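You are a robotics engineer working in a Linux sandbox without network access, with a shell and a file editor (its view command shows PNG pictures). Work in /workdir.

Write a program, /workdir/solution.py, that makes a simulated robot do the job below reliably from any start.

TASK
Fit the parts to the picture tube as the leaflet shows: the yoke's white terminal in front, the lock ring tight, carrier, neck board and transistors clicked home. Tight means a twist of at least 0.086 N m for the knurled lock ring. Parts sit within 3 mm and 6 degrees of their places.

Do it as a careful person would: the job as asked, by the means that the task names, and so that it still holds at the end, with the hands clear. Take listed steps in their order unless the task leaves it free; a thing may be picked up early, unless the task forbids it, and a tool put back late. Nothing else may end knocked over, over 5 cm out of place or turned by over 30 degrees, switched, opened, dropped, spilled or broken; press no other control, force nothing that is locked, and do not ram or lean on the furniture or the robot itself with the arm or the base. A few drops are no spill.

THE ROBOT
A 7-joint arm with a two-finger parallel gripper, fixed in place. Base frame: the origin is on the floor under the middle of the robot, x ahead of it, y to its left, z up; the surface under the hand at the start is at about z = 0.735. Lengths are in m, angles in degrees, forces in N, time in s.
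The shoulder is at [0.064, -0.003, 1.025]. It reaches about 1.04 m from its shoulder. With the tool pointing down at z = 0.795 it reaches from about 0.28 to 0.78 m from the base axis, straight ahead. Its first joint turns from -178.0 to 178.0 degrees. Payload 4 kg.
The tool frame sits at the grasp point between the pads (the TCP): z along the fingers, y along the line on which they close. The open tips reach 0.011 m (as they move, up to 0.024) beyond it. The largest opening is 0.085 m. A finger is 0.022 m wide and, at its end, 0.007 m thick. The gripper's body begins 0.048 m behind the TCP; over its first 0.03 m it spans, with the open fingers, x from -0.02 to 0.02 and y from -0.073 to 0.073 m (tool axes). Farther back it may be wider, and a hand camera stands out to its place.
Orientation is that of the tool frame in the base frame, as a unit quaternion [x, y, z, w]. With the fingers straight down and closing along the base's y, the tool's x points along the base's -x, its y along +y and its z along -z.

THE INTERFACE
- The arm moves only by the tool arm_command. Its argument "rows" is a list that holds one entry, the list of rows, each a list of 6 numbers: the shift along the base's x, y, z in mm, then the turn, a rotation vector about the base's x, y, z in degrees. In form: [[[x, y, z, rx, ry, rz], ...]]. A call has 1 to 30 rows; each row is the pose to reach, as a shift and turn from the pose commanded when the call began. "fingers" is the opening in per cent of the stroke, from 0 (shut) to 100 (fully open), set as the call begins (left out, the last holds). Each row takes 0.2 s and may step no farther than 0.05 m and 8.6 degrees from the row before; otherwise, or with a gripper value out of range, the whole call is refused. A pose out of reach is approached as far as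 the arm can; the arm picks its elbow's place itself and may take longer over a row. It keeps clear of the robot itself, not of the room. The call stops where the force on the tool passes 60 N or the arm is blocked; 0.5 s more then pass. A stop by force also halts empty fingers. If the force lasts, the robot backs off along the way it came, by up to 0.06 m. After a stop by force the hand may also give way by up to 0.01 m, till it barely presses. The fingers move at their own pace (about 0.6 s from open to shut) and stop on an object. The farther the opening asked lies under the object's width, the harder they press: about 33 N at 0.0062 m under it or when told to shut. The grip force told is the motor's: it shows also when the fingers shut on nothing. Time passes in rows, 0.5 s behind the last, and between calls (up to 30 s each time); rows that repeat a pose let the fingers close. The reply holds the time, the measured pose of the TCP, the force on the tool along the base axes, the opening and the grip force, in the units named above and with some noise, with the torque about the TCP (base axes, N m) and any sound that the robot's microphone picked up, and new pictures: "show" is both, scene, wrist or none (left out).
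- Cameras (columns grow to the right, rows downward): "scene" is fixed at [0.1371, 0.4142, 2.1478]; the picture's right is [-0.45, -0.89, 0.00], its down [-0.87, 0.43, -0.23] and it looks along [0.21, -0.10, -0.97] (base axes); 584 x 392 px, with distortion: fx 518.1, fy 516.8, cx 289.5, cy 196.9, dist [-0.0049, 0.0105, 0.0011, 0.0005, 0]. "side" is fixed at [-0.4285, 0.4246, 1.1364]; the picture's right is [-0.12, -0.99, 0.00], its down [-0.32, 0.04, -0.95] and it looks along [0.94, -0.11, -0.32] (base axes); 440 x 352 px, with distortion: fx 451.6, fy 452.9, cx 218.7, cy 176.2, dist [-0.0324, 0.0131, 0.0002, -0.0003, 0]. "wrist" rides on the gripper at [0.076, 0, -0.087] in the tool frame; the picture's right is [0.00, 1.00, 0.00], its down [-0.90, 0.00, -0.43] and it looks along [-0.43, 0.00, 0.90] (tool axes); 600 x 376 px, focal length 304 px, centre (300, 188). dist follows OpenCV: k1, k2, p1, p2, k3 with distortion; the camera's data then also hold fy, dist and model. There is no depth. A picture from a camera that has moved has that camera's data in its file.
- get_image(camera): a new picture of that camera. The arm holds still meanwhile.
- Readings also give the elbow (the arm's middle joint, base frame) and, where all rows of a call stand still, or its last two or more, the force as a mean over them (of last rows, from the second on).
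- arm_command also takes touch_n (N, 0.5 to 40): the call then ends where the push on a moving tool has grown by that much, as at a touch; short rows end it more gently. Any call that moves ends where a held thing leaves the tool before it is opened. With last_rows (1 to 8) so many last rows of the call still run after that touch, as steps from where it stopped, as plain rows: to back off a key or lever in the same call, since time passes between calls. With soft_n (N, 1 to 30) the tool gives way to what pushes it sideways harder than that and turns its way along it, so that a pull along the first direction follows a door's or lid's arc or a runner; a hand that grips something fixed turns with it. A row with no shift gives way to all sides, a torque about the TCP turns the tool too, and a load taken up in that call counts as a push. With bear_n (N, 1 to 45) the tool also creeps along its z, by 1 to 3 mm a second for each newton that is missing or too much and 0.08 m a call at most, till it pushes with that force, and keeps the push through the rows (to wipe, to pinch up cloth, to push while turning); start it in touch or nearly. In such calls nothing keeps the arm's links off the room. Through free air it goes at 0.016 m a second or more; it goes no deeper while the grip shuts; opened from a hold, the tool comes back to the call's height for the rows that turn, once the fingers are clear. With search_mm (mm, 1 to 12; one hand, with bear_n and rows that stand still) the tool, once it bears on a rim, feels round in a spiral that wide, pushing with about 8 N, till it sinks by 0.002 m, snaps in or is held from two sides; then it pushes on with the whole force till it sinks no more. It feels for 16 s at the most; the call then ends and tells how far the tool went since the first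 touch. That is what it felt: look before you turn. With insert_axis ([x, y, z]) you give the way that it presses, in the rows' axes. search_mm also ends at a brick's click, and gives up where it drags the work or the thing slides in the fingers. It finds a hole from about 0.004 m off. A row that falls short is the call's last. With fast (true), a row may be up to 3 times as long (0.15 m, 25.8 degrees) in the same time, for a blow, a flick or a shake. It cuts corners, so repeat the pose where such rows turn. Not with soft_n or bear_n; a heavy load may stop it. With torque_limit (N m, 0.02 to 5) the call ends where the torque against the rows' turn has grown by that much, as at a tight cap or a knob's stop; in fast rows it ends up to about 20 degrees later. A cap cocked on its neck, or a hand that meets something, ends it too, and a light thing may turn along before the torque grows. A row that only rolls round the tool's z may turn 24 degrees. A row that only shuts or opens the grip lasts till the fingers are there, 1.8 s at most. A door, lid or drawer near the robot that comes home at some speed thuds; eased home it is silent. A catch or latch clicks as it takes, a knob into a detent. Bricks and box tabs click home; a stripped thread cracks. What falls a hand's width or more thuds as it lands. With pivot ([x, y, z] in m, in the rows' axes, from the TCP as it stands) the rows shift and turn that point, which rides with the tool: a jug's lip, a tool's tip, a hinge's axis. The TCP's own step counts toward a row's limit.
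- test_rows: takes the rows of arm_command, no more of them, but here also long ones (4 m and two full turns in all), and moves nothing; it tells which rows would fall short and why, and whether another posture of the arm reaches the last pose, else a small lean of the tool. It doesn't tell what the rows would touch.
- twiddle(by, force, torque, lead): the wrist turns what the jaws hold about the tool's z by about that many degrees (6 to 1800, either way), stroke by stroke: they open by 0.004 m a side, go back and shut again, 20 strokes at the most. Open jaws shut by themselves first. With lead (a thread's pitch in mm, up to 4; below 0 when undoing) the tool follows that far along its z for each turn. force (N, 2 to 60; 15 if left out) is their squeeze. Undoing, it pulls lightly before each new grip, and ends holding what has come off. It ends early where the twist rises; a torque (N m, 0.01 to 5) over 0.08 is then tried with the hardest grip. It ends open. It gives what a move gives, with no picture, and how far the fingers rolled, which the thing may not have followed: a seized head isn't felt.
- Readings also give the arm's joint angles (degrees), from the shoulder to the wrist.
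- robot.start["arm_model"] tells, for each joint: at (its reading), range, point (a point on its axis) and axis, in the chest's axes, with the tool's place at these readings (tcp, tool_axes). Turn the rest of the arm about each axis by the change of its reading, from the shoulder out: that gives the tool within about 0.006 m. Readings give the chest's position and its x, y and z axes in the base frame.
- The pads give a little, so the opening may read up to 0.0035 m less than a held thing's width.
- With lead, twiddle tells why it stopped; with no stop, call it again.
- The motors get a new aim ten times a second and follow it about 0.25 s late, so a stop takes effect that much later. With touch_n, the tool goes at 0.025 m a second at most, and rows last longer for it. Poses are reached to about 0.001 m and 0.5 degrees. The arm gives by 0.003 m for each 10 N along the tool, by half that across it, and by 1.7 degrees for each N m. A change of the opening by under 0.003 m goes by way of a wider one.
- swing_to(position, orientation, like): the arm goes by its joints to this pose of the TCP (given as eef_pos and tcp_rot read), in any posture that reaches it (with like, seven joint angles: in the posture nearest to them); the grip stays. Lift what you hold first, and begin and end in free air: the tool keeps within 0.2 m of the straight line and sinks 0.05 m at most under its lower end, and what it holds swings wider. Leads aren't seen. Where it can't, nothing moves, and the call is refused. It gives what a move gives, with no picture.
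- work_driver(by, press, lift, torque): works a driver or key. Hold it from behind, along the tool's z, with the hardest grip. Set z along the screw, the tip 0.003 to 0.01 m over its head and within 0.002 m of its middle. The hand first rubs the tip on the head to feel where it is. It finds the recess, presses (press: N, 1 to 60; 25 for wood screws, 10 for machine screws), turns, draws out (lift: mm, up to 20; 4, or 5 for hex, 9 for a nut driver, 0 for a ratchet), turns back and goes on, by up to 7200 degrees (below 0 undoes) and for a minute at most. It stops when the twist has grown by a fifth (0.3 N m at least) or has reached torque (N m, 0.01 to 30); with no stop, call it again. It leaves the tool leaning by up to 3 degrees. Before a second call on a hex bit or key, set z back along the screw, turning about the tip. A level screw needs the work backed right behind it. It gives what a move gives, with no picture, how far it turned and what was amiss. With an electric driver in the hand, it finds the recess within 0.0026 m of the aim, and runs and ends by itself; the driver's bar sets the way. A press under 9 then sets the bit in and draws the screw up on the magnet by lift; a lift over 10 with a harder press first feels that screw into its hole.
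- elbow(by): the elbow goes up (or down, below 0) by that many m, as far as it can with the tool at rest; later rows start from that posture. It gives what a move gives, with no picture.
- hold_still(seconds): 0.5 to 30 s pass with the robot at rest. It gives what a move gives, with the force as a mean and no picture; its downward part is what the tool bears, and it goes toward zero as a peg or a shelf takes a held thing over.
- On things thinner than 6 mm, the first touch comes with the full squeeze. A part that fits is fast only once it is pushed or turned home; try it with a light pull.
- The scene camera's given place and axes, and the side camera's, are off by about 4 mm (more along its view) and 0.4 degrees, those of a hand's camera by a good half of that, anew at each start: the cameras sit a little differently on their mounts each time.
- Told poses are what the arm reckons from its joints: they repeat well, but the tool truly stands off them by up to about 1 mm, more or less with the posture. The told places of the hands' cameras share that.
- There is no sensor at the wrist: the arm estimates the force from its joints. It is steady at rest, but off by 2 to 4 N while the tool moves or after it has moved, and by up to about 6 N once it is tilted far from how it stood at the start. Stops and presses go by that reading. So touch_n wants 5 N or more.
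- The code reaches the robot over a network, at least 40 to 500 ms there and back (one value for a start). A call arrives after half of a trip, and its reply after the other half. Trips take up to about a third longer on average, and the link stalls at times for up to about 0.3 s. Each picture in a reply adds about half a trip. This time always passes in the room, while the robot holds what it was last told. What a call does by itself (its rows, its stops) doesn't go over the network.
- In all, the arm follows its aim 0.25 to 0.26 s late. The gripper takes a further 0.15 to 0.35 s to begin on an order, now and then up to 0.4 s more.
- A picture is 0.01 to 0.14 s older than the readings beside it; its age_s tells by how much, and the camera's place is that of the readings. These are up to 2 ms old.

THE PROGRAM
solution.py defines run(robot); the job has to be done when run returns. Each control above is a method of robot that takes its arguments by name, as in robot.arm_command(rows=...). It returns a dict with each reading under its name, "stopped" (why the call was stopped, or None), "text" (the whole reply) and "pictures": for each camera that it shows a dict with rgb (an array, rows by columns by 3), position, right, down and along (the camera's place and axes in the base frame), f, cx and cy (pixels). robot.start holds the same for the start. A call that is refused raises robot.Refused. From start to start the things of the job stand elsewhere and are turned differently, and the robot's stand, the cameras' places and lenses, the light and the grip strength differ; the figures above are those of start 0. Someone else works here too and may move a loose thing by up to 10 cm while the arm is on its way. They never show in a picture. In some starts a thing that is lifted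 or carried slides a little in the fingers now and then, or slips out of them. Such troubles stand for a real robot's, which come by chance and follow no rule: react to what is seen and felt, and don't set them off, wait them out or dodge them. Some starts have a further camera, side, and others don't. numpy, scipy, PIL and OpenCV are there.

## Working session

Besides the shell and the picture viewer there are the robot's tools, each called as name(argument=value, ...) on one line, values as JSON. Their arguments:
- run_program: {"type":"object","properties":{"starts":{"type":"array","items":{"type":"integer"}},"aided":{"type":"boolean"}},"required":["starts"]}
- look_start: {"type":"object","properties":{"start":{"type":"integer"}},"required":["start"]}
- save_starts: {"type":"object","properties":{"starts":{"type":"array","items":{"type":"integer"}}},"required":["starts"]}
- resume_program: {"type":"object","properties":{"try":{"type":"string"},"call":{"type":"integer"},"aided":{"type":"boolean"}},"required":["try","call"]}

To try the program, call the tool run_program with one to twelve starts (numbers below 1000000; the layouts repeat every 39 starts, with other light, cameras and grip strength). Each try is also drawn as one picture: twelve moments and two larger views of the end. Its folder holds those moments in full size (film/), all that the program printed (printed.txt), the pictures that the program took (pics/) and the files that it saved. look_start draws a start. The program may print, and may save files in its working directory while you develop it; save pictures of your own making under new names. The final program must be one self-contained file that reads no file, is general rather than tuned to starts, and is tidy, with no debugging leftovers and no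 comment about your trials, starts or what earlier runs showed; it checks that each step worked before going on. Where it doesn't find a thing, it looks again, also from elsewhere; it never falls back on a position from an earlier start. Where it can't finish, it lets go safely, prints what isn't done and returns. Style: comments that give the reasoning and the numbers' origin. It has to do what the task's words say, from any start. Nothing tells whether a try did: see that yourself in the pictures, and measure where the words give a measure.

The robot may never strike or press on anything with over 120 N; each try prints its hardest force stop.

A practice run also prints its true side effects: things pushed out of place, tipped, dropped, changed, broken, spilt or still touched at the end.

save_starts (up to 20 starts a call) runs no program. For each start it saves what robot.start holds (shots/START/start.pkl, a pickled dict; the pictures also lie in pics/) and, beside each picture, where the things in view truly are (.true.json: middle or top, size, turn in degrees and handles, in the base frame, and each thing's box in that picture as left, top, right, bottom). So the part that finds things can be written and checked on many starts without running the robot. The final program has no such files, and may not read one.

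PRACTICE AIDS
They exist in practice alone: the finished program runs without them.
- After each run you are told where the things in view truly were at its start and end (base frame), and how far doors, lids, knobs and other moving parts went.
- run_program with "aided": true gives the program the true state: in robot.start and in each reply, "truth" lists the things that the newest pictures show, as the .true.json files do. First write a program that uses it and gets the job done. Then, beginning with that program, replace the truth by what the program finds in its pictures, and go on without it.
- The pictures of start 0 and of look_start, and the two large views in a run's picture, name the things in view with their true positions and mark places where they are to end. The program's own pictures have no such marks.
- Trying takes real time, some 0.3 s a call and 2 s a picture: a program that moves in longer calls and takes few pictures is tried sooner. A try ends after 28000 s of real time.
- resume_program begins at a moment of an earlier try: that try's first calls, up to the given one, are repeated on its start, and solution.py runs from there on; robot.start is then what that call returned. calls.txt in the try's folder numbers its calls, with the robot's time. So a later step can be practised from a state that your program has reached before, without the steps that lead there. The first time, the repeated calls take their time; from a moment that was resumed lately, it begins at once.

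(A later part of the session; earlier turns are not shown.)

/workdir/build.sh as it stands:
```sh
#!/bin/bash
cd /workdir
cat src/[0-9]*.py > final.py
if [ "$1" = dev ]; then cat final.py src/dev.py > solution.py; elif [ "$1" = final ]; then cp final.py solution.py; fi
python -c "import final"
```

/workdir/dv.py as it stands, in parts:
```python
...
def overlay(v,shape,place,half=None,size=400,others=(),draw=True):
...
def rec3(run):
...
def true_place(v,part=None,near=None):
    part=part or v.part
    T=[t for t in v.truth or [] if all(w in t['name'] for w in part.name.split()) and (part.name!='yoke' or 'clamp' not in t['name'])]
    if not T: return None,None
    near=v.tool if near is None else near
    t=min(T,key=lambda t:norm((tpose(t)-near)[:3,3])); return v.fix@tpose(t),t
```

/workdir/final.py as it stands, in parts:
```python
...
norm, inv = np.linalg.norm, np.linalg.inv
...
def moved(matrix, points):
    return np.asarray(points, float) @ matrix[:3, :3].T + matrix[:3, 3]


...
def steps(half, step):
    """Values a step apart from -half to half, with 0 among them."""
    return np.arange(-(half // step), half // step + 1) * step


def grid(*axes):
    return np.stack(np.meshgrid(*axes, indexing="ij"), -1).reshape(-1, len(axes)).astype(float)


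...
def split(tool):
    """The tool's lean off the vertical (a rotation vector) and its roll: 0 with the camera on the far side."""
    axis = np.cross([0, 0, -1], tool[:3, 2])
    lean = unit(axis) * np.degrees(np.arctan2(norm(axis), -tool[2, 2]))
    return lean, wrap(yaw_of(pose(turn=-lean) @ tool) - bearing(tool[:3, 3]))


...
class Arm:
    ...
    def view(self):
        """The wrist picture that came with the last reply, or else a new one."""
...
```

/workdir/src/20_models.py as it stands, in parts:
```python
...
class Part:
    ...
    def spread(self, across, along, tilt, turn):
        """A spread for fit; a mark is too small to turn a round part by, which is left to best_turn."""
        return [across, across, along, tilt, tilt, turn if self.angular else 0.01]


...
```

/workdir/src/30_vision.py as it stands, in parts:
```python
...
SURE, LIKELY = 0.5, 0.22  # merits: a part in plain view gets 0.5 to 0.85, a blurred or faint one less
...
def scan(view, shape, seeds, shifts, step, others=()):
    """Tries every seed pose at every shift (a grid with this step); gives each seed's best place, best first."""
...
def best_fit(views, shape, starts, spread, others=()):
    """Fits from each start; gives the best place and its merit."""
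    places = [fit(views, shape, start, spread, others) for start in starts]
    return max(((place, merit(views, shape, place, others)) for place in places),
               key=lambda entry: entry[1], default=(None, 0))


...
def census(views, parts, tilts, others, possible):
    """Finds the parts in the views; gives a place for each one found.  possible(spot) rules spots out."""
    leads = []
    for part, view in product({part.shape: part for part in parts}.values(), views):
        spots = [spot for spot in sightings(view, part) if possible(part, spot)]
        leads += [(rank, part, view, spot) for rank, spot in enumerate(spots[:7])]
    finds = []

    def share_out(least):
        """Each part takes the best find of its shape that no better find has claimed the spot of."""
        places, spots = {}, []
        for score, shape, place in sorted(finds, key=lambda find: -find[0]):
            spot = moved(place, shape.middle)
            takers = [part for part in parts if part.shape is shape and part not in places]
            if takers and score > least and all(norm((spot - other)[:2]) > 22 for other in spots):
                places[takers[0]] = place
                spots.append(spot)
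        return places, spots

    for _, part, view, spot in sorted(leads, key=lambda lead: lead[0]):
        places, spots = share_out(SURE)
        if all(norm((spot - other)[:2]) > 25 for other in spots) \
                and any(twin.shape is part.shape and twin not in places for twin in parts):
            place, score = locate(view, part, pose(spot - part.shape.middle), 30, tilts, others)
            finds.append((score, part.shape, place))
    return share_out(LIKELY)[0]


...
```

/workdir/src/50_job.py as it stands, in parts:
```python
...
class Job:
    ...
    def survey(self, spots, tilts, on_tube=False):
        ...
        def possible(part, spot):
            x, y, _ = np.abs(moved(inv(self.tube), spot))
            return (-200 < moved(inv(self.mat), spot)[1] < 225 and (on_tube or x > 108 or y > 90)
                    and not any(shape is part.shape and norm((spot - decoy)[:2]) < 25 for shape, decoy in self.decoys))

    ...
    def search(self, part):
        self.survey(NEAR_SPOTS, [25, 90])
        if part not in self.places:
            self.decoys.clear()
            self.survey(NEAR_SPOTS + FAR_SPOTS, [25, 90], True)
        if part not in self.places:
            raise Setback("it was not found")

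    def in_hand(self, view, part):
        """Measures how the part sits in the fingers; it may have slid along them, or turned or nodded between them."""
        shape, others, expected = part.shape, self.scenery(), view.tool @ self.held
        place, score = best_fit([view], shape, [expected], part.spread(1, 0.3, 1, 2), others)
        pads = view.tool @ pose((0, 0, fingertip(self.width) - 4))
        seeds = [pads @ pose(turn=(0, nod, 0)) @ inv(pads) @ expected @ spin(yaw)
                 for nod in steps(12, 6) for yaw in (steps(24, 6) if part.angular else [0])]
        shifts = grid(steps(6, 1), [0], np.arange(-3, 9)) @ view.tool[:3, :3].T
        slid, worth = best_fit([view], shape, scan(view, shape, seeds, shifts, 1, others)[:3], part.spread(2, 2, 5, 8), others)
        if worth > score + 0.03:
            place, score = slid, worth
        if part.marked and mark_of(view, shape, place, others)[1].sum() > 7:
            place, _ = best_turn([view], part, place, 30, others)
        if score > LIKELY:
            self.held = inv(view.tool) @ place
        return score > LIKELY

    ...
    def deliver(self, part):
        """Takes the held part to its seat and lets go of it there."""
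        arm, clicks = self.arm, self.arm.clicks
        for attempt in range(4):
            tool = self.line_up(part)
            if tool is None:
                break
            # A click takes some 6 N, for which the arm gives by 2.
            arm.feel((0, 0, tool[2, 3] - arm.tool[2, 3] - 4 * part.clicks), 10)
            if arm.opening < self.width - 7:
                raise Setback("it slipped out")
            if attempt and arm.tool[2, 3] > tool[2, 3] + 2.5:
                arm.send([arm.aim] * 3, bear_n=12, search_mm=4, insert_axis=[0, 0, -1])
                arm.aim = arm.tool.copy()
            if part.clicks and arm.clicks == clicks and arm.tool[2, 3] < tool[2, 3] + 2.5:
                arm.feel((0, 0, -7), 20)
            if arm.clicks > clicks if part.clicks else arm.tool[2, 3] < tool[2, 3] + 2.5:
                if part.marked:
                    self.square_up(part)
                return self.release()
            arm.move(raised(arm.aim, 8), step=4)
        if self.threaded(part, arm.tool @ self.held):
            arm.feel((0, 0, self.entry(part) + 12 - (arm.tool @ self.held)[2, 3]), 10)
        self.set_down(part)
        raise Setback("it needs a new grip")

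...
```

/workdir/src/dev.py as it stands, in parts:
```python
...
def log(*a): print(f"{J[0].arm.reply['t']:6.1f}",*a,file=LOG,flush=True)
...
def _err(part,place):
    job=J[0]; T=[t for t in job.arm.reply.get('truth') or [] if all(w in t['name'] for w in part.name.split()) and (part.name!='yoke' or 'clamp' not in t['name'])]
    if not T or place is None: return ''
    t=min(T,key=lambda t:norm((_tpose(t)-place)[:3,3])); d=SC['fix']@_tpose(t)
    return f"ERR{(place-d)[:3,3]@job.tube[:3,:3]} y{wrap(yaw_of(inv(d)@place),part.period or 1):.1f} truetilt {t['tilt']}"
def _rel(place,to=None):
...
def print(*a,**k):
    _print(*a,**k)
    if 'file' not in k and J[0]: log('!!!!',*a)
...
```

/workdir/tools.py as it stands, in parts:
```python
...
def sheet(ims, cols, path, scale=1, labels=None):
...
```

```bash
cd /workdir; grep -v " plan " runs/015_start5/log.txt | cut -c1-170 | sed 's/  */ /g; s/truetilt/T/' | head -170
```

```text
 39.6 survey: missing []
 39.6 == yoke
 65.0 locate#8 10 [184.9 -80.1 745.9] y-35.2 t0.0 0.72 [0.7, 0.72] ERR[-1. -0.2 -0.1] y-0.2 T 0
 65.0 turn 1 0 lead 7.4
 73.2 fetched w 46.0
 76.8 turn 1 0 lead 4.8
 76.8 in_hand#9 True change [ 0.3 -1.1 -0.5] y0.0 t0.5 [0.66, 0.68] ERR[-0.2 -0.1 0.3] y-0.1 T 0
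 86.7 in_hand#10 True change [ 0.6 -0. 0.2] y0.0 t0.5 [0.62, 0.63] ERR[-0.5 1. 0.1] y0.1 T 0
 86.7 release at [0.2 0.3 8.1] y0.1 t0.6 F [-0.5, 2.1, -0.8]
 95.2 turn 1 0 lead 6.9
 95.2 inspect#11 True [ 0.2 -0.3 0.2] y-0.0 t0.1 [0.72, 0.72] ERR[-0.5 0.4 0.2] y-0.0 T 0
 95.2 == clamp
 99.1 locate#12 10 [172.2 55. 746.3] y-13.2 t0.0 0.69 [0.66, 0.69] ERR[-0.3 -0.2 0.3] y-0.2 T 0
 99.1 turn 1 0 lead 10.6
 110.3 fetched w 32.4
 113.8 turn 1 1 lead 8.6
 113.8 in_hand#13 True change [-0.3 0.9 0. ] y1.0 t0.5 [0.57, 0.59] ERR[-0.4 -0.2 0.4] y1.1 T 0
 122.5 turn 1 -1 lead 7.4
 122.5 in_hand#14 True change [-0.1 -0.1 0. ] y-1.0 t0.3 [0.46, 0.47] ERR[-0.5 0.7 0.1] y0.0 T 1
 122.5 release at [0.2 0.8 0.1] y-1.0 t0.4 F [0.6, -0.5, 0.9]
 130.8 turn 1 0 lead 1.1
 135.7 turn 2 0 lead 1.1
 143.9 turn 3 0 lead 11.1
 143.9 inspect#17 True [ 0.1 0.4 -0.2] y0.0 t0.2 [0.53, 0.53] ERR[-0.5 0.3 -0.2] y1.0 T 0
 143.9 == carrier
 148.9 locate#18 10 [267.9 -59.8 746.1] y44.8 t0.0 0.66 [0.66] ERR[-0.8 -0.4 0.1] y-0.2 T 0
 159.4 fetched w 28.1
 164.3 in_hand#19 True change [ 0.7 -1. 0. ] y-0.0 t0.2 [0.51, 0.46] ERR[-0.2 0.6 -0.3] y0.0 T 0
 172.1 > heard: snap
 172.1 release at [0.2 0.2 0.2] y119.9 t0.4 F [-2.6, -2.4, 7.8]
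 177.3 inspect#20 True [ 0.2 -0.1 0.2] y0.0 t0.1 [0.51, 0.51] ERR[ 0.2 -0.1 0.2] y0.0 T 0
 177.3 == black magnet ring
 181.8 locate#21 10 [-309.6 35.3 763.9] y-0.2 t0.0 0.7 [0.7, 0.7] ERR[ 0.1 1.4 -0.1] y-0.2 T 0
 181.8 turn 1 0 lead 15.2
 191.8 fetched w 42.1
 196.0 turn 1 0 lead 11.0
 196.0 in_hand#22 True change [-0.1 -1. 0. ] y-0.0 t0.9 [0.54, 0.55] ERR[-0.2 -0.8 -0.7] y0.2 T 1
 207.8 turn 1 0 lead 5.7
 207.8 in_hand#23 True change [0. 0.1 0. ] y0.0 t0.3 [0.53, 0.54] ERR[0.1 0.1 0.4] y0.2 T 1
 207.8 release at [0.1 0.1 4.4] y0.2 t0.6 F [-0.8, 2.0, 0.8]
 212.4 turn 1 -80 lead 0.5
 217.4 turn 2 0 lead 16.2
 217.4 inspect#25 True [ 0.4 0.1 -0.2] y0.0 t0.4 [0.57, 0.58] ERR[-0.3 -0.6 -0.2] y0.0 T 0
 217.4 == black magnet ring
 225.5 locate#26 10 [-239.6 -55. 763.6] y-0.2 t0.0 0.72 [0.68, 0.72] ERR[ 0.1 0.8 -0.4] y-0.2 T 0
 225.5 turn 1 0 lead 15.6
 235.5 fetched w 42.1
 239.8 turn 1 0 lead 9.9
 239.8 in_hand#27 True change [-0.5 -1.1 -0. ] y-0.0 t1.0 [0.51, 0.52] ERR[-0.1 0.1 0.1] y-0.0 T 0
 251.8 turn 1 0 lead 7.3
 251.8 in_hand#28 True change [ 0.5 -0.1 0.1] y0.0 t0.3 [0.62, 0.61] ERR[-0.2 0.4 0. ] y-0.1 T 1
 251.8 release at [-0.2 0.4 5. ] y-0.1 t0.6 F [-1.6, 0.2, 1.4]
 256.5 turn 1 0 lead 2.0
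 261.4 turn 2 1 lead 16.2
 261.4 inspect#30 True [ 0.5 0.2 -0.1] y1.0 t0.2 [0.55, 0.54] ERR[-0.2 -0.5 -0.1] y1.0 T 0
 261.4 == white spacer
 267.1 locate#31 10 [-379.6 -54.5 764. ] y44.8 t0.0 0.7 [0.7] ERR[ 0.2 1.3 -0. ] y-0.2 T 0
 277.5 fetched w 40.0
 283.0 in_hand#32 True change [-1. -0.9 -0.2] y0.0 t0.5 [0.63, 0.63] ERR[-0.2 -0.5 0.1] y0.5 T 0
 293.6 release at [0.2 0.3 4.1] y-45.1 t0.2 F [-0.6, 0.2, 1.3]
 298.4 inspect#33 True [0.2 0.2 0.1] y0.0 t0.3 [0.57, 0.59] ERR[-0.5 -0.5 0.1] y0.0 T 0
 298.4 == red magnet ring
 303.2 locate#34 10 [-309.6 -54.8 763.8] y-0.2 t0.0 0.71 [0.71, 0.71] ERR[-0.6 1.1 -0.2] y-0.2 T 0
 303.2 turn 1 0 lead 16.8
 316.3 fetched w 42.1
 320.9 turn 1 0 lead 12.8
 320.9 in_hand#35 True change [-0.4 -1.2 -0. ] y-0.0 t0.9 [0.52, 0.52] ERR[-0.8 -0.5 -0.8] y0.1 T 1
 330.1 turn 1 0 lead 7.3
 330.1 in_hand#36 True change [-0.1 -0. -0.1] y0.0 t0.3 [0.57, 0.57] ERR[-0. 0.1 -0.1] y0.1 T 1
 330.1 release at [-0. 0.1 3.9] y0.1 t0.4 F [-1.1, 0.1, 1.9]
 334.4 turn 1 0 lead 5.2
 334.4 inspect#37 True [ 0.4 0.1 -0.1] y0.0 t0.5 [0.58, 0.61] ERR[-0.3 -0.6 -0.1] y0.0 T 0
 334.4 == red magnet ring
 338.3 locate#38 10 [-169.5 34.9 763.8] y-0.2 t0.0 0.68 [0.68, 0.68] ERR[-0.5 0.3 -0.2] y-0.2 T 0
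 338.3 turn 1 0 lead 15.0
 349.3 fetched w 42.1
 353.0 turn 1 0 lead 13.2
 353.0 in_hand#39 True change [ 0.1 -1.3 0.1] y0.0 t0.4 [0.54, 0.54] ERR[-0.4 0.4 -0. ] y0.0 T 0
 360.7 turn 1 0 lead 7.3
 360.7 in_hand#40 True change [-0.2 0. 0. ] y0.0 t0.2 [0.66, 0.66] ERR[-0.3 -0.9 0.3] y0.0 T 1
 360.7 release at [ 0.4 -0.2 4.3] y0.0 t0.5 F [-0.3, 0.7, 0.4]
 365.2 turn 1 0 lead 3.6
 365.2 inspect#41 True [ 0.5 0.3 -0.1] y0.0 t0.2 [0.56, 0.55] ERR[-0.2 -0.4 -0.1] y0.0 T 0
 365.2 == white spacer
 369.7 locate#42 10 [-239.5 35.1 764. ] y44.8 t0.0 0.7 [0.7] ERR[ 0.2 0.5 -0. ] y-0.2 T 0
 382.8 fetched w 42.1
 386.9 in_hand#43 True change [ 0.1 -1.1 -0.1] y-0.0 t0.7 [0.61, 0.61] ERR[ 0.2 -0.1 0. ] y0.0 T 0
 393.7 release at [0.7 0.1 3.5] y45.0 t0.2 F [0.6, 3.1, 0.8]
 397.9 inspect#44 True [ 0.5 -0. 0.2] y0.0 t0.3 [0.54, 0.54] ERR[-0.9 -0. 0.2] y0.0 T 0
 397.9 == blue magnet ring
 402.0 locate#45 10 [-169.6 -55.3 763.8] y-0.2 t0.0 0.7 [0.69, 0.7] ERR[ 0.1 -0.1 -0.2] y-0.2 T 0
 402.0 turn 1 0 lead 16.9
 413.1 fetched w 42.1
 416.9 turn 1 0 lead 13.0
 416.9 in_hand#46 True change [ 0.3 -1.1 -0. ] y0.0 t0.6 [0.56, 0.56] ERR[-0.3 0.3 -0.7] y0.0 T 0
 424.1 turn 1 0 lead 7.1
 424.1 in_hand#47 True change [-0.3 -0. 0. ] y0.0 t0.2 [0.63, 0.59] ERR[-0.5 0.3 -0.2] y0.0 T 1
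 424.1 release at [ 0.2 -0.4 4.8] y0.0 t0.4 F [-2.2, 1.8, 0.6]
 428.6 turn 1 0 lead 4.7
 428.6 inspect#48 True [ 0.1 -0.2 0. ] y-0.0 t0.6 [0.59, 0.61] ERR[-0.6 0.5 0. ] y-0.0 T 0
 428.6 == blue magnet ring
 433.7 locate#49 10 [-379.7 35.4 763.8] y-0.2 t0.0 0.71 [0.71, 0.71] ERR[ 0.1 0.7 -0.2] y-0.2 T 0
 433.7 turn 1 0 lead 16.4
 446.9 fetched w 42.1
 451.6 turn 1 0 lead 11.5
 451.6 in_hand#50 True change [ 0.1 -1.3 -0.1] y-0.0 t0.6 [0.57, 0.57] ERR[-0.4 0.4 -0.5] y0.2 T 0
 458.5 turn 1 0 lead 9.7
 458.5 in_hand#51 True change [-0. 0.5 -0. ] y0.0 t0.3 [0.63, 0.63] ERR[-0.3 -1. -0.1] y0.2 T 1
 458.5 release at [ 0.4 -0.3 3.9] y0.2 t0.1 F [-1.5, 0.4, 1.4]
 463.0 turn 1 0 lead 6.6
 463.0 inspect#52 True [ 0.6 0.5 -0.2] y0.0 t0.6 [0.62, 0.63] ERR[-0.8 0.5 -0.2] y0.0 T 0
 463.0 == lock ring
 467.6 locate#53 10 [268.3 45.1 745.9] y44.8 t0.0 0.72 [0.72] ERR[-0.4 -0.1 -0.1] y-0.2 T 0
 478.7 fetched w 42.1
 482.9 in_hand#54 True change [-0.6 -1. -0. ] y-0.0 t1.0 [0.57, 0.58] ERR[-0.7 0.1 -0.3] y0.2 T 0
 488.4 release at [ 0.2 -0.1 0. ] y45.1 t0.1 F [-0.7, 1.7, -0.2]
 492.7 inspect#55 True [ 0.4 0.1 -0. ] y-0.0 t0.3 [0.74, 0.74] ERR[ 0.4 0.1 -0. ] y-0.0 T 0
 522.1 > fingers rolled: 360.0
 555.1 > fingers rolled: 360.0
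 588.3 > fingers rolled: 360.0
 610.1 > fingers rolled: 1.0
 610.1 > STOP the twist at the wrist rose to the torque asked for w 61.6 F [-0.5, 2.7, 0.1]
 615.4 inspect#56 True [ 0.1 -0.1 -0.2] y0.0 t0.1 [0.71, 0.71] ERR[ 0.1 -0.1 -0.2] y0.0 T 0
 615.4 == neck board
 621.1 locate#57 10 [364.8 45. 746. ] y-0.0 t0.0 0.75 [0.75] ERR[-0.8 -1. 0. ] y-0.0 T 0
 632.4 fetched w 52.0
 637.1 in_hand#58 True change [-0. 0.8 -0.8] y0.2 t2.5 [0.67, 0.69] ERR[-1.1 -0.3 1.4] y0.3 T 3
 645.2 > heard: snap
 645.2 release at [-0.7 0.5 0.1] y0.2 t0.3 F [2.4, 2.5, 7.7]
 653.5 inspect#59 True [ 0.3 -0.2 0.1] y0.4 t0.3 [0.71, 0.71] ERR[ 0.3 -0.2 0.1] y0.4 T 0
 653.5 == red transistor
 662.2 locate#60 10 [365.1 -32.1 752. ] y-179.7 t0.0 0.59 [0.53, 0.25, 0.61, 0.54, 0.25] ERR[-0.5 -0.3 -0. ] y0.3 T 0
 672.8 fetched w 12.0
 677.6 in_hand#61 True change [-4.4 -0.4 2.9] y-0.7 t2.0 [0.26, 0.42] ERR[ 3.3 0.3 -3.8] y-0.4 T 1
 677.6 track [0.6 0. 0. ] y0.3 t0.0 [0.59]
 679.5 in_hand#62 True change [ 3.2 0.2 -2.7] y0.9 t1.7 [0.44, 0.51] ERR[ 0.1 0.5 -1. ] y0.3 T 3
 679.5 track [-0.1 0.3 0. ] y0.2 t0.0 [0.58]
 681.2 in_hand#63 True change [-0.1 -0.1 -0. ] y-0.3 t0.1 [0.43, 0.44] ERR[ 0.4 0.8 -1.2] y0.5 T 1
 681.2 track [-0. -0.3 0. ] y0.0 t0.0 [0.6]
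 687.0 > heard: snap
 687.0 release at [ 0.6 0.3 -0.7] y179.9 t0.2 F [0.4, 0.5, 5.7]
 695.0 track [-0.3 -0. 0. ] y-0.2 t0.0 [0.72]
 695.0 inspect#64 True [-0.3 0.1 -0.2] y0.5 t0.2 [0.6, 0.61] ERR[-0.3 0.4 -0.7] y0.9 T 0
 695.0 == green transistor
 700.6 locate#65 10 [ 363.9 -110. 752. ] y179.9 t0.0 0.66 [0.66] ERR[-1.6 -0.4 0. ] y0.3 T 0
 710.2 fetched w 12.0
 719.3 in_hand#66 True change [ 0.2 -0.3 2.3] y0.7 t0.6 [0.16, 0.49] ERR[ 1.7 0.5 -2.9] y0.1 T 1
 719.3 track [0.3 0.1 0. ] y0.2 t0.0 [0.64]
 721.0 in_hand#67 True change [ 0.1 -0.1 -0.1] y0.0 t0.1 [0.5, 0.49] ERR[ 1.9 0.1 -3.1] y0.8 T 0
 721.0 track [-0.1 -0.2 0. ] y0.0 t0.0 [0.64]
 726.0 > STOP stopped in row 12: the force on the tool changed by as much as was asked; the commanded pose now lies on the r w 12.0 F [0.0, -0.7, 1.4]
 730.6 in_hand#68 True change [ 0.1 0. -0. ] y0.0 t0.3 [0.39, 0.39] ERR[ 1.6 -0. -3.4] y0.3 T 1
 730.6 track [0.1 0.2 0. ] y0.0 t0.0 [0.63]
 736.9 > STOP stopped in row 4: the force on the tool changed by as much as was asked; the commanded pose now lies on the ro w 12.0 F [0.8, 1.4, 1.0]
 738.5 > heard: snap
 738.5 release at [ 1.2 0.1 -2.3] y-0.3 t0.6 F [-1.0, 0.4, 6.2]
 746.3 track [-0.2 -0.4 0. ] y-0.3 t0.0 [0.65]
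 746.3 inspect#69 True [-0.4 0.1 -0.2] y-0.3 t0.7 [0.67, 0.67] ERR[-0.1 -0.6 -0.7] y-0.0 T 1
 746.3 == blue transistor
 752.0 locate#70 10 [-642.3 66.3 752. ] y4.9 t0.0 0.05 [0.05, 0.07, 0.04, 0.07] 
 752.0 locate#70 60 [-667.6 79.9 752. ] y76.9 t0.0 0.22 [0.22, 0.2, 0.22, 0.23, 0.24] 
 768.3 survey: missing []
 779.4 locate#74 10 [-641.9 64.2 752. ] y-4.5 t0.0 0.07 [0.07, 0.06, 0.04, 0.04] 
 779.4 locate#74 60 [-666.6 78.5 751.9] y60.0 t0.0 0.23 [0.24, 0.22, 0.24, 0.25, 0.22] 
 797.1 survey: missing []
 808.3 locate#78 10 [-642.6 64.5 752. ] y-4.3 t0.0 0.08 [0.08, 0.08, 0.04, 0.04] 
 808.3 locate#78 60 [-668.7 79.8 752. ] y58.6 t0.0 0.2 [0.21, 0.2, 0.21, 0.26, 0.25] 
 826.1 survey: missing []
 862.6 locate#82 10 [-97.4 -86.3 752. ] y177.4 t0.0 0.16 [0.16, 0.01, 0.25, 0.07, 0.02] 
 862.6 locate#82 60 [-26.2 -86. 752. ] y-105.7 t0.0 0.02 [0.02, 0.04, 0.0, 0.0] 
```

```bash
cd /workdir; cat > t9.py <<'E'
from dv import *
V=rec3('015_start5'); ims=[];lab=[]
for k,k0 in ((60,0),(61,61),(63,61),(65,0),(66,66),(68,66),(64,0),(69,0)):
    v=V[k]; p=v.part
    P=v.tool@V[k0].held if k0 else true_place(v)[0]
    if not k0: P[2,3]=752 if P[2,3]<800 else 954.5
    P=scan(v,p.shape,[P],grid(steps(3,.5),steps(3,.5),[0]),.5,v.scenery)[0]
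    P,m=best_fit([v],p.shape,[P],[1,1,.05,1,1,2],v.scenery)
    ims.append(overlay(v,p.shape,P,size=380,others=v.scenery)); lab.append(f'{k} {m:.2f}')
sheet(ims,4,'tmp/a.png',labels=lab)
E
python t9.py
```

```text
(no output)
```

View /workdir/tmp/a.png

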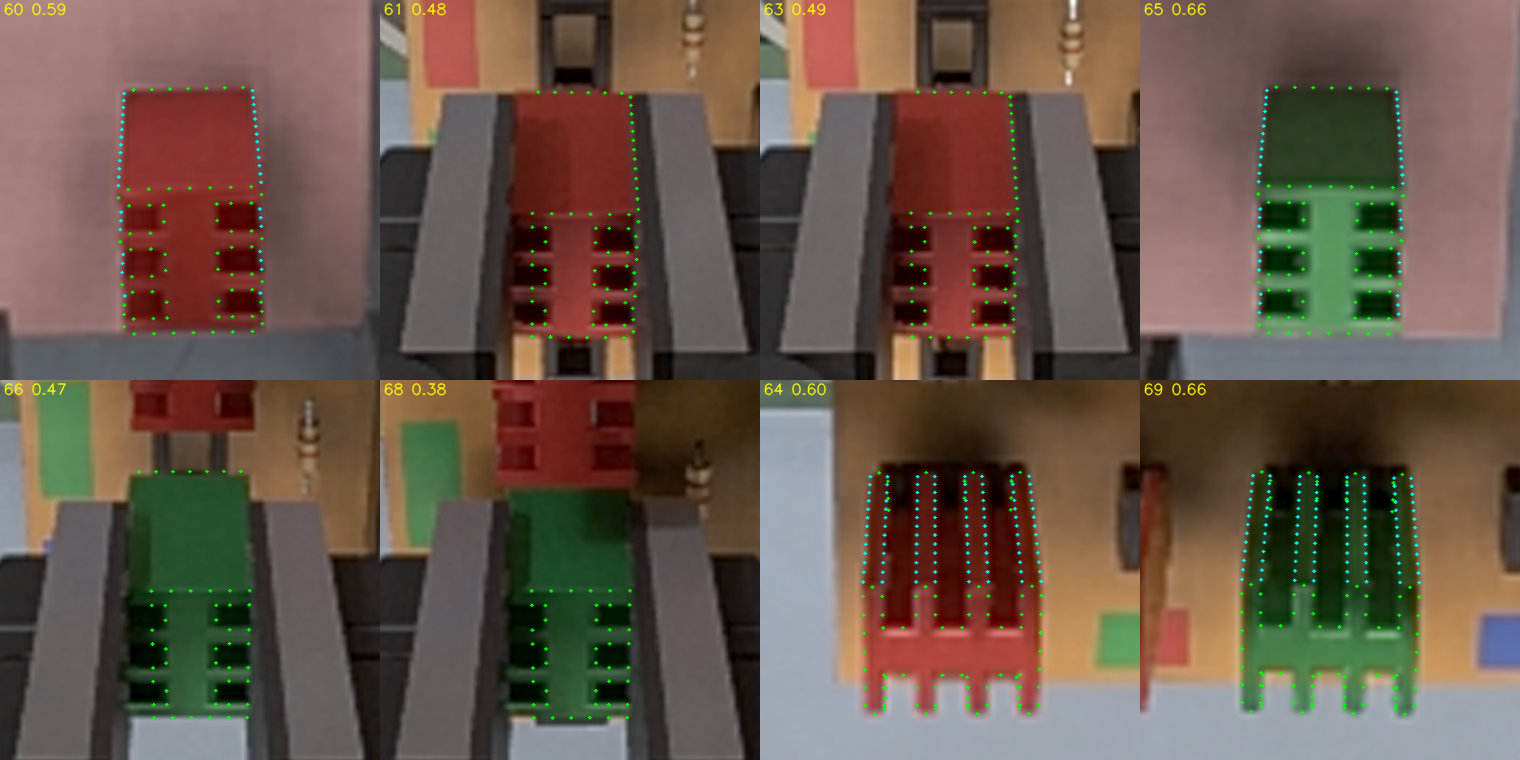

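```bash
cd /workdir; python - <<'E'
s=open('src/30_vision.py').read()
s=s.replace('''            finds.append((score, part.shape, place))
''','''            if score > LIKELY and possible(part, moved(place, part.shape.middle)):
                finds.append((score, part.shape, place))
''')
open('src/30_vision.py','w').write(s)
s=open('src/50_job.py').read()
s=s.replace('''        place, score = best_fit([view], shape, [expected], part.spread(1, 0.3, 1, 2), others)
        pads''','''        shifts = grid(steps(4, 0.5), steps(1.5, 0.5), [0]) @ view.tool[:3, :3].T
        starts = [expected, *scan(view, shape, [expected], shifts, 0.5, others)]
        place, score = best_fit([view], shape, starts, part.spread(1, 0.3, 1, 2), others)
        # One view tells little about depth, so a slide along the fingers or a nod must fit clearly better.
        pads''')
s=s.replace("shifts = grid(steps(6, 1), [0], np.arange(-3, 9))","shifts = grid(steps(6, 1), steps(1, 1), np.arange(-3, 9))").replace("if worth > score + 0.03:","if worth > score + 0.07:")
s=s.replace('''            return (-200 < moved(inv(self.mat), spot)[1] < 225 and (on_tube or x > 108 or y > 90)
''','''            along, across, _ = moved(inv(self.mat), spot)
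            return (abs(along) < (700 if on_tube else 540) and -200 < across < 225 and (on_tube or x > 108 or y > 90)
''')
s=s.replace("if attempt and arm.tool[2, 3] > tool[2, 3] + 2.5:","if (attempt or part.clicks) and arm.clicks == clicks and arm.tool[2, 3] > tool[2, 3] + 2.5:")
open('src/50_job.py','w').write(s)
E
./build.sh dev
cat > lg.sh <<'E'
#!/bin/bash
# condensed log: only what is unusual
for d in "$@"; do echo "### $d"; python - $d <<'P'
import sys,re
L=open(f'/workdir/runs/{sys.argv[1]}/log.txt').read().split('\n'); cur=''
for l in L:
    l=re.sub(r'\s+',' ',l).replace('truetilt','T').replace('[ ','[').replace('stopped in row','row').replace('the force on the tool changed by as much as was asked; the commanded pose now','touch').strip()
    if '==' in l: cur=l; continue
    odd='!!!!' in l or 'False' in l or 'STOP' in l and 'twist' not in l or 'thud' in l or 'out of reach' in l or 'survey' in l and '[]' not in l or 'first touch' in l or 'None' in l
    m=re.search(r'ERR\[([^\]]*)\] y(\S+)',l)
    if m:
        e=[abs(float(x)) for x in m[1].split()]
        odd|=max(e[:2])>2.1 or e[2]>1.7 or abs(float(m[2]))>2.6
    m=re.search(r'change \[([^\]]*)\] y(\S+) t(\S+)',l)
    if m: odd|=max(abs(float(x)) for x in m[1].split())>2.4 or abs(float(m[2]))>4 or float(m[3])>4
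    m=re.search(r'lean (\d+)',l)
    if m: odd|=int(m[1])>14
    if odd:
        if cur: print(cur); cur=''
        print('  ',l[:150])
print('  end',L[-2][:30])
P
done
E
chmod +x lg.sh
```

```text
(no output)
```

run_program(starts=[10,15,32,27], aided=true)

```text
start 10: the program ran to its end; ended at 373 s after 79 calls; force stops 0; side effects: none; picture: runs/016_start10/film.png
truly, at the start (base frame, m): picture tube middle [0.507, -0.02, 0.848], turned -90.0 degrees; deflection yoke middle [0.427, -0.205, 0.769], turned -125.0 degrees; yoke clamp middle [0.393, -0.453, 0.75], turned 38.0 degrees; black magnet ring middle [0.542, 0.29, 0.765], turned -90.0 degrees; black magnet ring middle [0.452, 0.22, 0.765], turned -90.0 degrees; white spacer ring middle [0.452, 0.36, 0.765], turned -90.0 degrees; red magnet ring middle [0.542, 0.15, 0.765], turned -90.0 degrees; red magnet ring middle [0.452, 0.29, 0.765], turned -90.0 degrees; white spacer ring middle [0.542, 0.22, 0.765], turned -90.0 degrees; blue magnet ring middle [0.452, 0.15, 0.765], turned -90.0 degrees; blue magnet ring middle [0.542, 0.36, 0.765], turned -90.0 degrees; ring carrier middle [0.447, -0.288, 0.767], turned -90.0 degrees; knurled lock ring middle [0.565, -0.285, 0.751], turned 172.0 degrees; neck board middle [0.552, -0.385, 0.757], turned -90.0 degrees; red gun transistor middle [0.475, -0.385, 0.765], turned -90.0 degrees; green gun transistor middle [0.399, -0.385, 0.765], turned -90.0 degrees
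truly, at the end (base frame, m): picture tube middle [0.507, -0.02, 0.848], turned -90.0 degrees; deflection yoke middle [0.507, -0.02, 0.861], turned -90.0 degrees; yoke clamp middle [0.507, -0.024, 0.889], turned -89.0 degrees; black magnet ring middle [0.542, 0.29, 0.765], turned -90.0 degrees; black magnet ring middle [0.452, 0.22, 0.765], turned -90.0 degrees; white spacer ring middle [0.452, 0.36, 0.765], turned -90.0 degrees; red magnet ring middle [0.542, 0.15, 0.765], turned -90.0 degrees; red magnet ring middle [0.452, 0.29, 0.765], turned -90.0 degrees; white spacer ring middle [0.542, 0.22, 0.765], turned -90.0 degrees; blue magnet ring middle [0.452, 0.15, 0.765], turned -90.0 degrees; blue magnet ring middle [0.542, 0.36, 0.765], turned -90.0 degrees; ring carrier middle [0.507, -0.02, 0.915], turned -97.0 degrees; knurled lock ring middle [0.565, -0.285, 0.751], turned 172.0 degrees; neck board middle [0.552, -0.385, 0.757], turned -90.0 degrees; red gun transistor middle [0.475, -0.385, 0.765], turned -90.0 degrees; green gun transistor middle [0.399, -0.385, 0.765], turned -90.0 degrees
clamp: a pose was out of reach
black magnet ring: a pose was out of reach
Stopped: a pose was out of reach. Not done: black magnet ring, black magnet ring, white spacer, red magnet ring, red magnet ring, white spacer, blue magnet ring, blue magnet ring, lock ring, neck board, red transistor, green transistor, blue transistor

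start 15: the program ran to its end; ended at 846 s after 276 calls; force stops 0; side effects: none; picture: runs/016_start15/film.png
truly, at the start (base frame, m): picture tube middle [0.531, 0.391, 0.848], turned -45.0 degrees; deflection yoke middle [0.604, 0.204, 0.769], turned -80.0 degrees; yoke clamp middle [0.914, 0.08, 0.74], turned 49.0 degrees; black magnet ring middle [0.338, 0.637, 0.765], turned -45.0 degrees; black magnet ring middle [0.323, 0.523, 0.765], turned -45.0 degrees; white spacer ring middle [0.224, 0.623, 0.765], turned -45.0 degrees; red magnet ring middle [0.436, 0.537, 0.765], turned -45.0 degrees; red magnet ring middle [0.274, 0.573, 0.765], turned -45.0 degrees; white spacer ring middle [0.387, 0.587, 0.765], turned -45.0 degrees; blue magnet ring middle [0.372, 0.474, 0.765], turned -45.0 degrees; blue magnet ring middle [0.288, 0.686, 0.765], turned -45.0 degrees; ring carrier middle [0.676, 0.159, 0.767], turned -45.0 degrees; knurled lock ring middle [0.777, 0.232, 0.751], turned -178.0 degrees; neck board middle [0.819, 0.163, 0.757], turned -45.0 degrees; red gun transistor middle [0.764, 0.109, 0.765], turned -45.0 degrees; green gun transistor middle [0.71, 0.056, 0.765], turned -45.0 degrees
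truly, at the end (base frame, m): picture tube middle [0.531, 0.391, 0.848], turned -45.0 degrees; deflection yoke middle [0.53, 0.392, 0.861], turned -46.0 degrees; yoke clamp middle [0.533, 0.389, 0.889], turned -45.0 degrees; black magnet ring middle [0.531, 0.391, 0.9], turned -46.0 degrees; black magnet ring middle [0.531, 0.391, 0.903], turned -46.0 degrees; white spacer ring middle [0.53, 0.392, 0.906], turned -45.0 degrees; red magnet ring middle [0.531, 0.392, 0.912], turned -46.0 degrees; red magnet ring middle [0.531, 0.392, 0.909], turned -45.0 degrees; white spacer ring middle [0.531, 0.392, 0.915], turned -46.0 degrees; blue magnet ring middle [0.531, 0.392, 0.918], turned -46.0 degrees; blue magnet ring middle [0.531, 0.392, 0.921], turned -46.0 degrees; ring carrier middle [0.531, 0.391, 0.915], turned 44.0 degrees; knurled lock ring middle [0.531, 0.391, 0.927], turned 171.0 degrees; neck board middle [0.531, 0.391, 0.953], turned -46.0 degrees; red gun transistor middle [0.511, 0.403, 0.968], turned 134.0 degrees; green gun transistor middle [0.526, 0.387, 0.968], turned -45.0 degrees

start 32: the program ran to its end; ended at 1278 s after 369 calls; force stops 0; side effects: none; picture: runs/016_start32/film.png
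truly, at the start (base frame, m): picture tube middle [0.518, 0.395, 0.848], turned -45.0 degrees; deflection yoke middle [0.592, 0.208, 0.769], turned -80.0 degrees; yoke clamp middle [0.811, 0.28, 0.751], turned 132.0 degrees; black magnet ring middle [0.324, 0.639, 0.765], turned -45.0 degrees; black magnet ring middle [0.309, 0.526, 0.765], turned -45.0 degrees; white spacer ring middle [0.211, 0.625, 0.765], turned -45.0 degrees; red magnet ring middle [0.423, 0.54, 0.765], turned -45.0 degrees; red magnet ring middle [0.26, 0.576, 0.765], turned -45.0 degrees; white spacer ring middle [0.373, 0.59, 0.765], turned -45.0 degrees; blue magnet ring middle [0.359, 0.477, 0.765], turned -45.0 degrees; blue magnet ring middle [0.274, 0.689, 0.765], turned -45.0 degrees; ring carrier middle [0.664, 0.163, 0.767], turned -45.0 degrees; knurled lock ring middle [0.739, 0.237, 0.751], turned -45.0 degrees; neck board middle [0.807, 0.168, 0.757], turned -45.0 degrees; red gun transistor middle [0.753, 0.114, 0.765], turned -45.0 degrees; green gun transistor middle [0.699, 0.06, 0.765], turned -45.0 degrees
truly, at the end (base frame, m): picture tube middle [0.518, 0.395, 0.848], turned -45.0 degrees; deflection yoke middle [0.518, 0.395, 0.861], turned -45.0 degrees; yoke clamp middle [0.521, 0.392, 0.889], turned -46.0 degrees; black magnet ring middle [0.518, 0.395, 0.9], turned -45.0 degrees; black magnet ring middle [0.518, 0.395, 0.903], turned -45.0 degrees; white spacer ring middle [0.518, 0.395, 0.906], turned -45.0 degrees; red magnet ring middle [0.518, 0.395, 0.909], turned -45.0 degrees; red magnet ring middle [0.518, 0.395, 0.912], turned -48.0 degrees; white spacer ring middle [0.518, 0.396, 0.915], turned -45.0 degrees; blue magnet ring middle [0.517, 0.396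, 0.921], turned -47.0 degrees; blue magnet ring middle [0.518, 0.396, 0.918], turned -45.0 degrees; ring carrier middle [0.518, 0.395, 0.915], turned 45.0 degrees; knurled lock ring middle [0.518, 0.395, 0.927], turned -56.0 degrees; neck board middle [0.518, 0.395, 0.953], turned -45.0 degrees; red gun transistor middle [0.498, 0.406, 0.968], turned 134.0 degrees; green gun transistor middle [0.513, 0.391, 0.968], turned -45.0 degrees
yoke: stopped in row 8: the held thing left the tool; the commanded pose is now the measured one
clamp: it needs a new grip

start 27: the program ran to its end; ended at 395 s after 117 calls; force stops 0; side effects: none; picture: runs/016_start27/film.png
truly, at the start (base frame, m): picture tube middle [0.514, 0.415, 0.848], turned -45.0 degrees; deflection yoke middle [0.588, 0.228, 0.769], turned -80.0 degrees; yoke clamp middle [0.421, 0.324, 0.751], turned -126.0 degrees; black magnet ring middle [0.32, 0.659, 0.765], turned -45.0 degrees; black magnet ring middle [0.305, 0.546, 0.765], turned -45.0 degrees; white spacer ring middle [0.206, 0.645, 0.765], turned -45.0 degrees; red magnet ring middle [0.419, 0.56, 0.765], turned -45.0 degrees; red magnet ring middle [0.256, 0.595, 0.765], turned -45.0 degrees; white spacer ring middle [0.369, 0.61, 0.765], turned -45.0 degrees; blue magnet ring middle [0.355, 0.496, 0.765], turned -45.0 degrees; blue magnet ring middle [0.27, 0.709, 0.765], turned -45.0 degrees; ring carrier middle [0.661, 0.183, 0.767], turned -45.0 degrees; knurled lock ring middle [0.735, 0.257, 0.751], turned -45.0 degrees; neck board middle [0.804, 0.189, 0.757], turned -45.0 degrees; red gun transistor middle [0.75, 0.134, 0.765], turned -45.0 degrees; green gun transistor middle [0.696, 0.081,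 0.765], turned -45.0 degrees
truly, at the end (base frame, m): picture tube middle [0.514, 0.415, 0.848], turned -45.0 degrees; deflection yoke middle [0.514, 0.415, 0.861], turned -45.0 degrees; yoke clamp middle [0.421, 0.324, 0.751], turned -126.0 degrees; black magnet ring middle [0.32, 0.659, 0.765], turned -45.0 degrees; black magnet ring middle [0.305, 0.546, 0.765], turned -45.0 degrees; white spacer ring middle [0.206, 0.645, 0.765], turned -45.0 degrees; red magnet ring middle [0.419, 0.56, 0.765], turned -45.0 degrees; red magnet ring middle [0.256, 0.595, 0.765], turned -45.0 degrees; white spacer ring middle [0.369, 0.61, 0.765], turned -45.0 degrees; blue magnet ring middle [0.355, 0.496, 0.765], turned -45.0 degrees; blue magnet ring middle [0.27, 0.709, 0.765], turned -45.0 degrees; ring carrier middle [0.661, 0.183, 0.767], turned -45.0 degrees; knurled lock ring middle [0.735, 0.257, 0.751], turned -45.0 degrees; neck board middle [0.804, 0.189, 0.757], turned -45.0 degrees; red gun transistor middle [0.75, 0.134, 0.765], turned -45.0 degrees; green gun transistor middle [0.696, 0.081, 0.765], turned -45.0 degrees
yoke: stopped in row 9: the held thing left the tool; the commanded pose is now the measured one
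clamp: no grip was found
clamp: no grip was found
clamp: no grip was found
clamp: no grip was found
clamp: no grip was found
clamp: no grip was found
clamp: no grip was found
clamp: no grip was found
Stopped: eight attempts failed. Not done: clamp, carrier, black magnet ring, black magnet ring, white spacer, red magnet ring, red magnet ring, white spacer, blue magnet ring, blue magnet ring, lock ring, neck board, red transistor, green transistor, blue transistor
```

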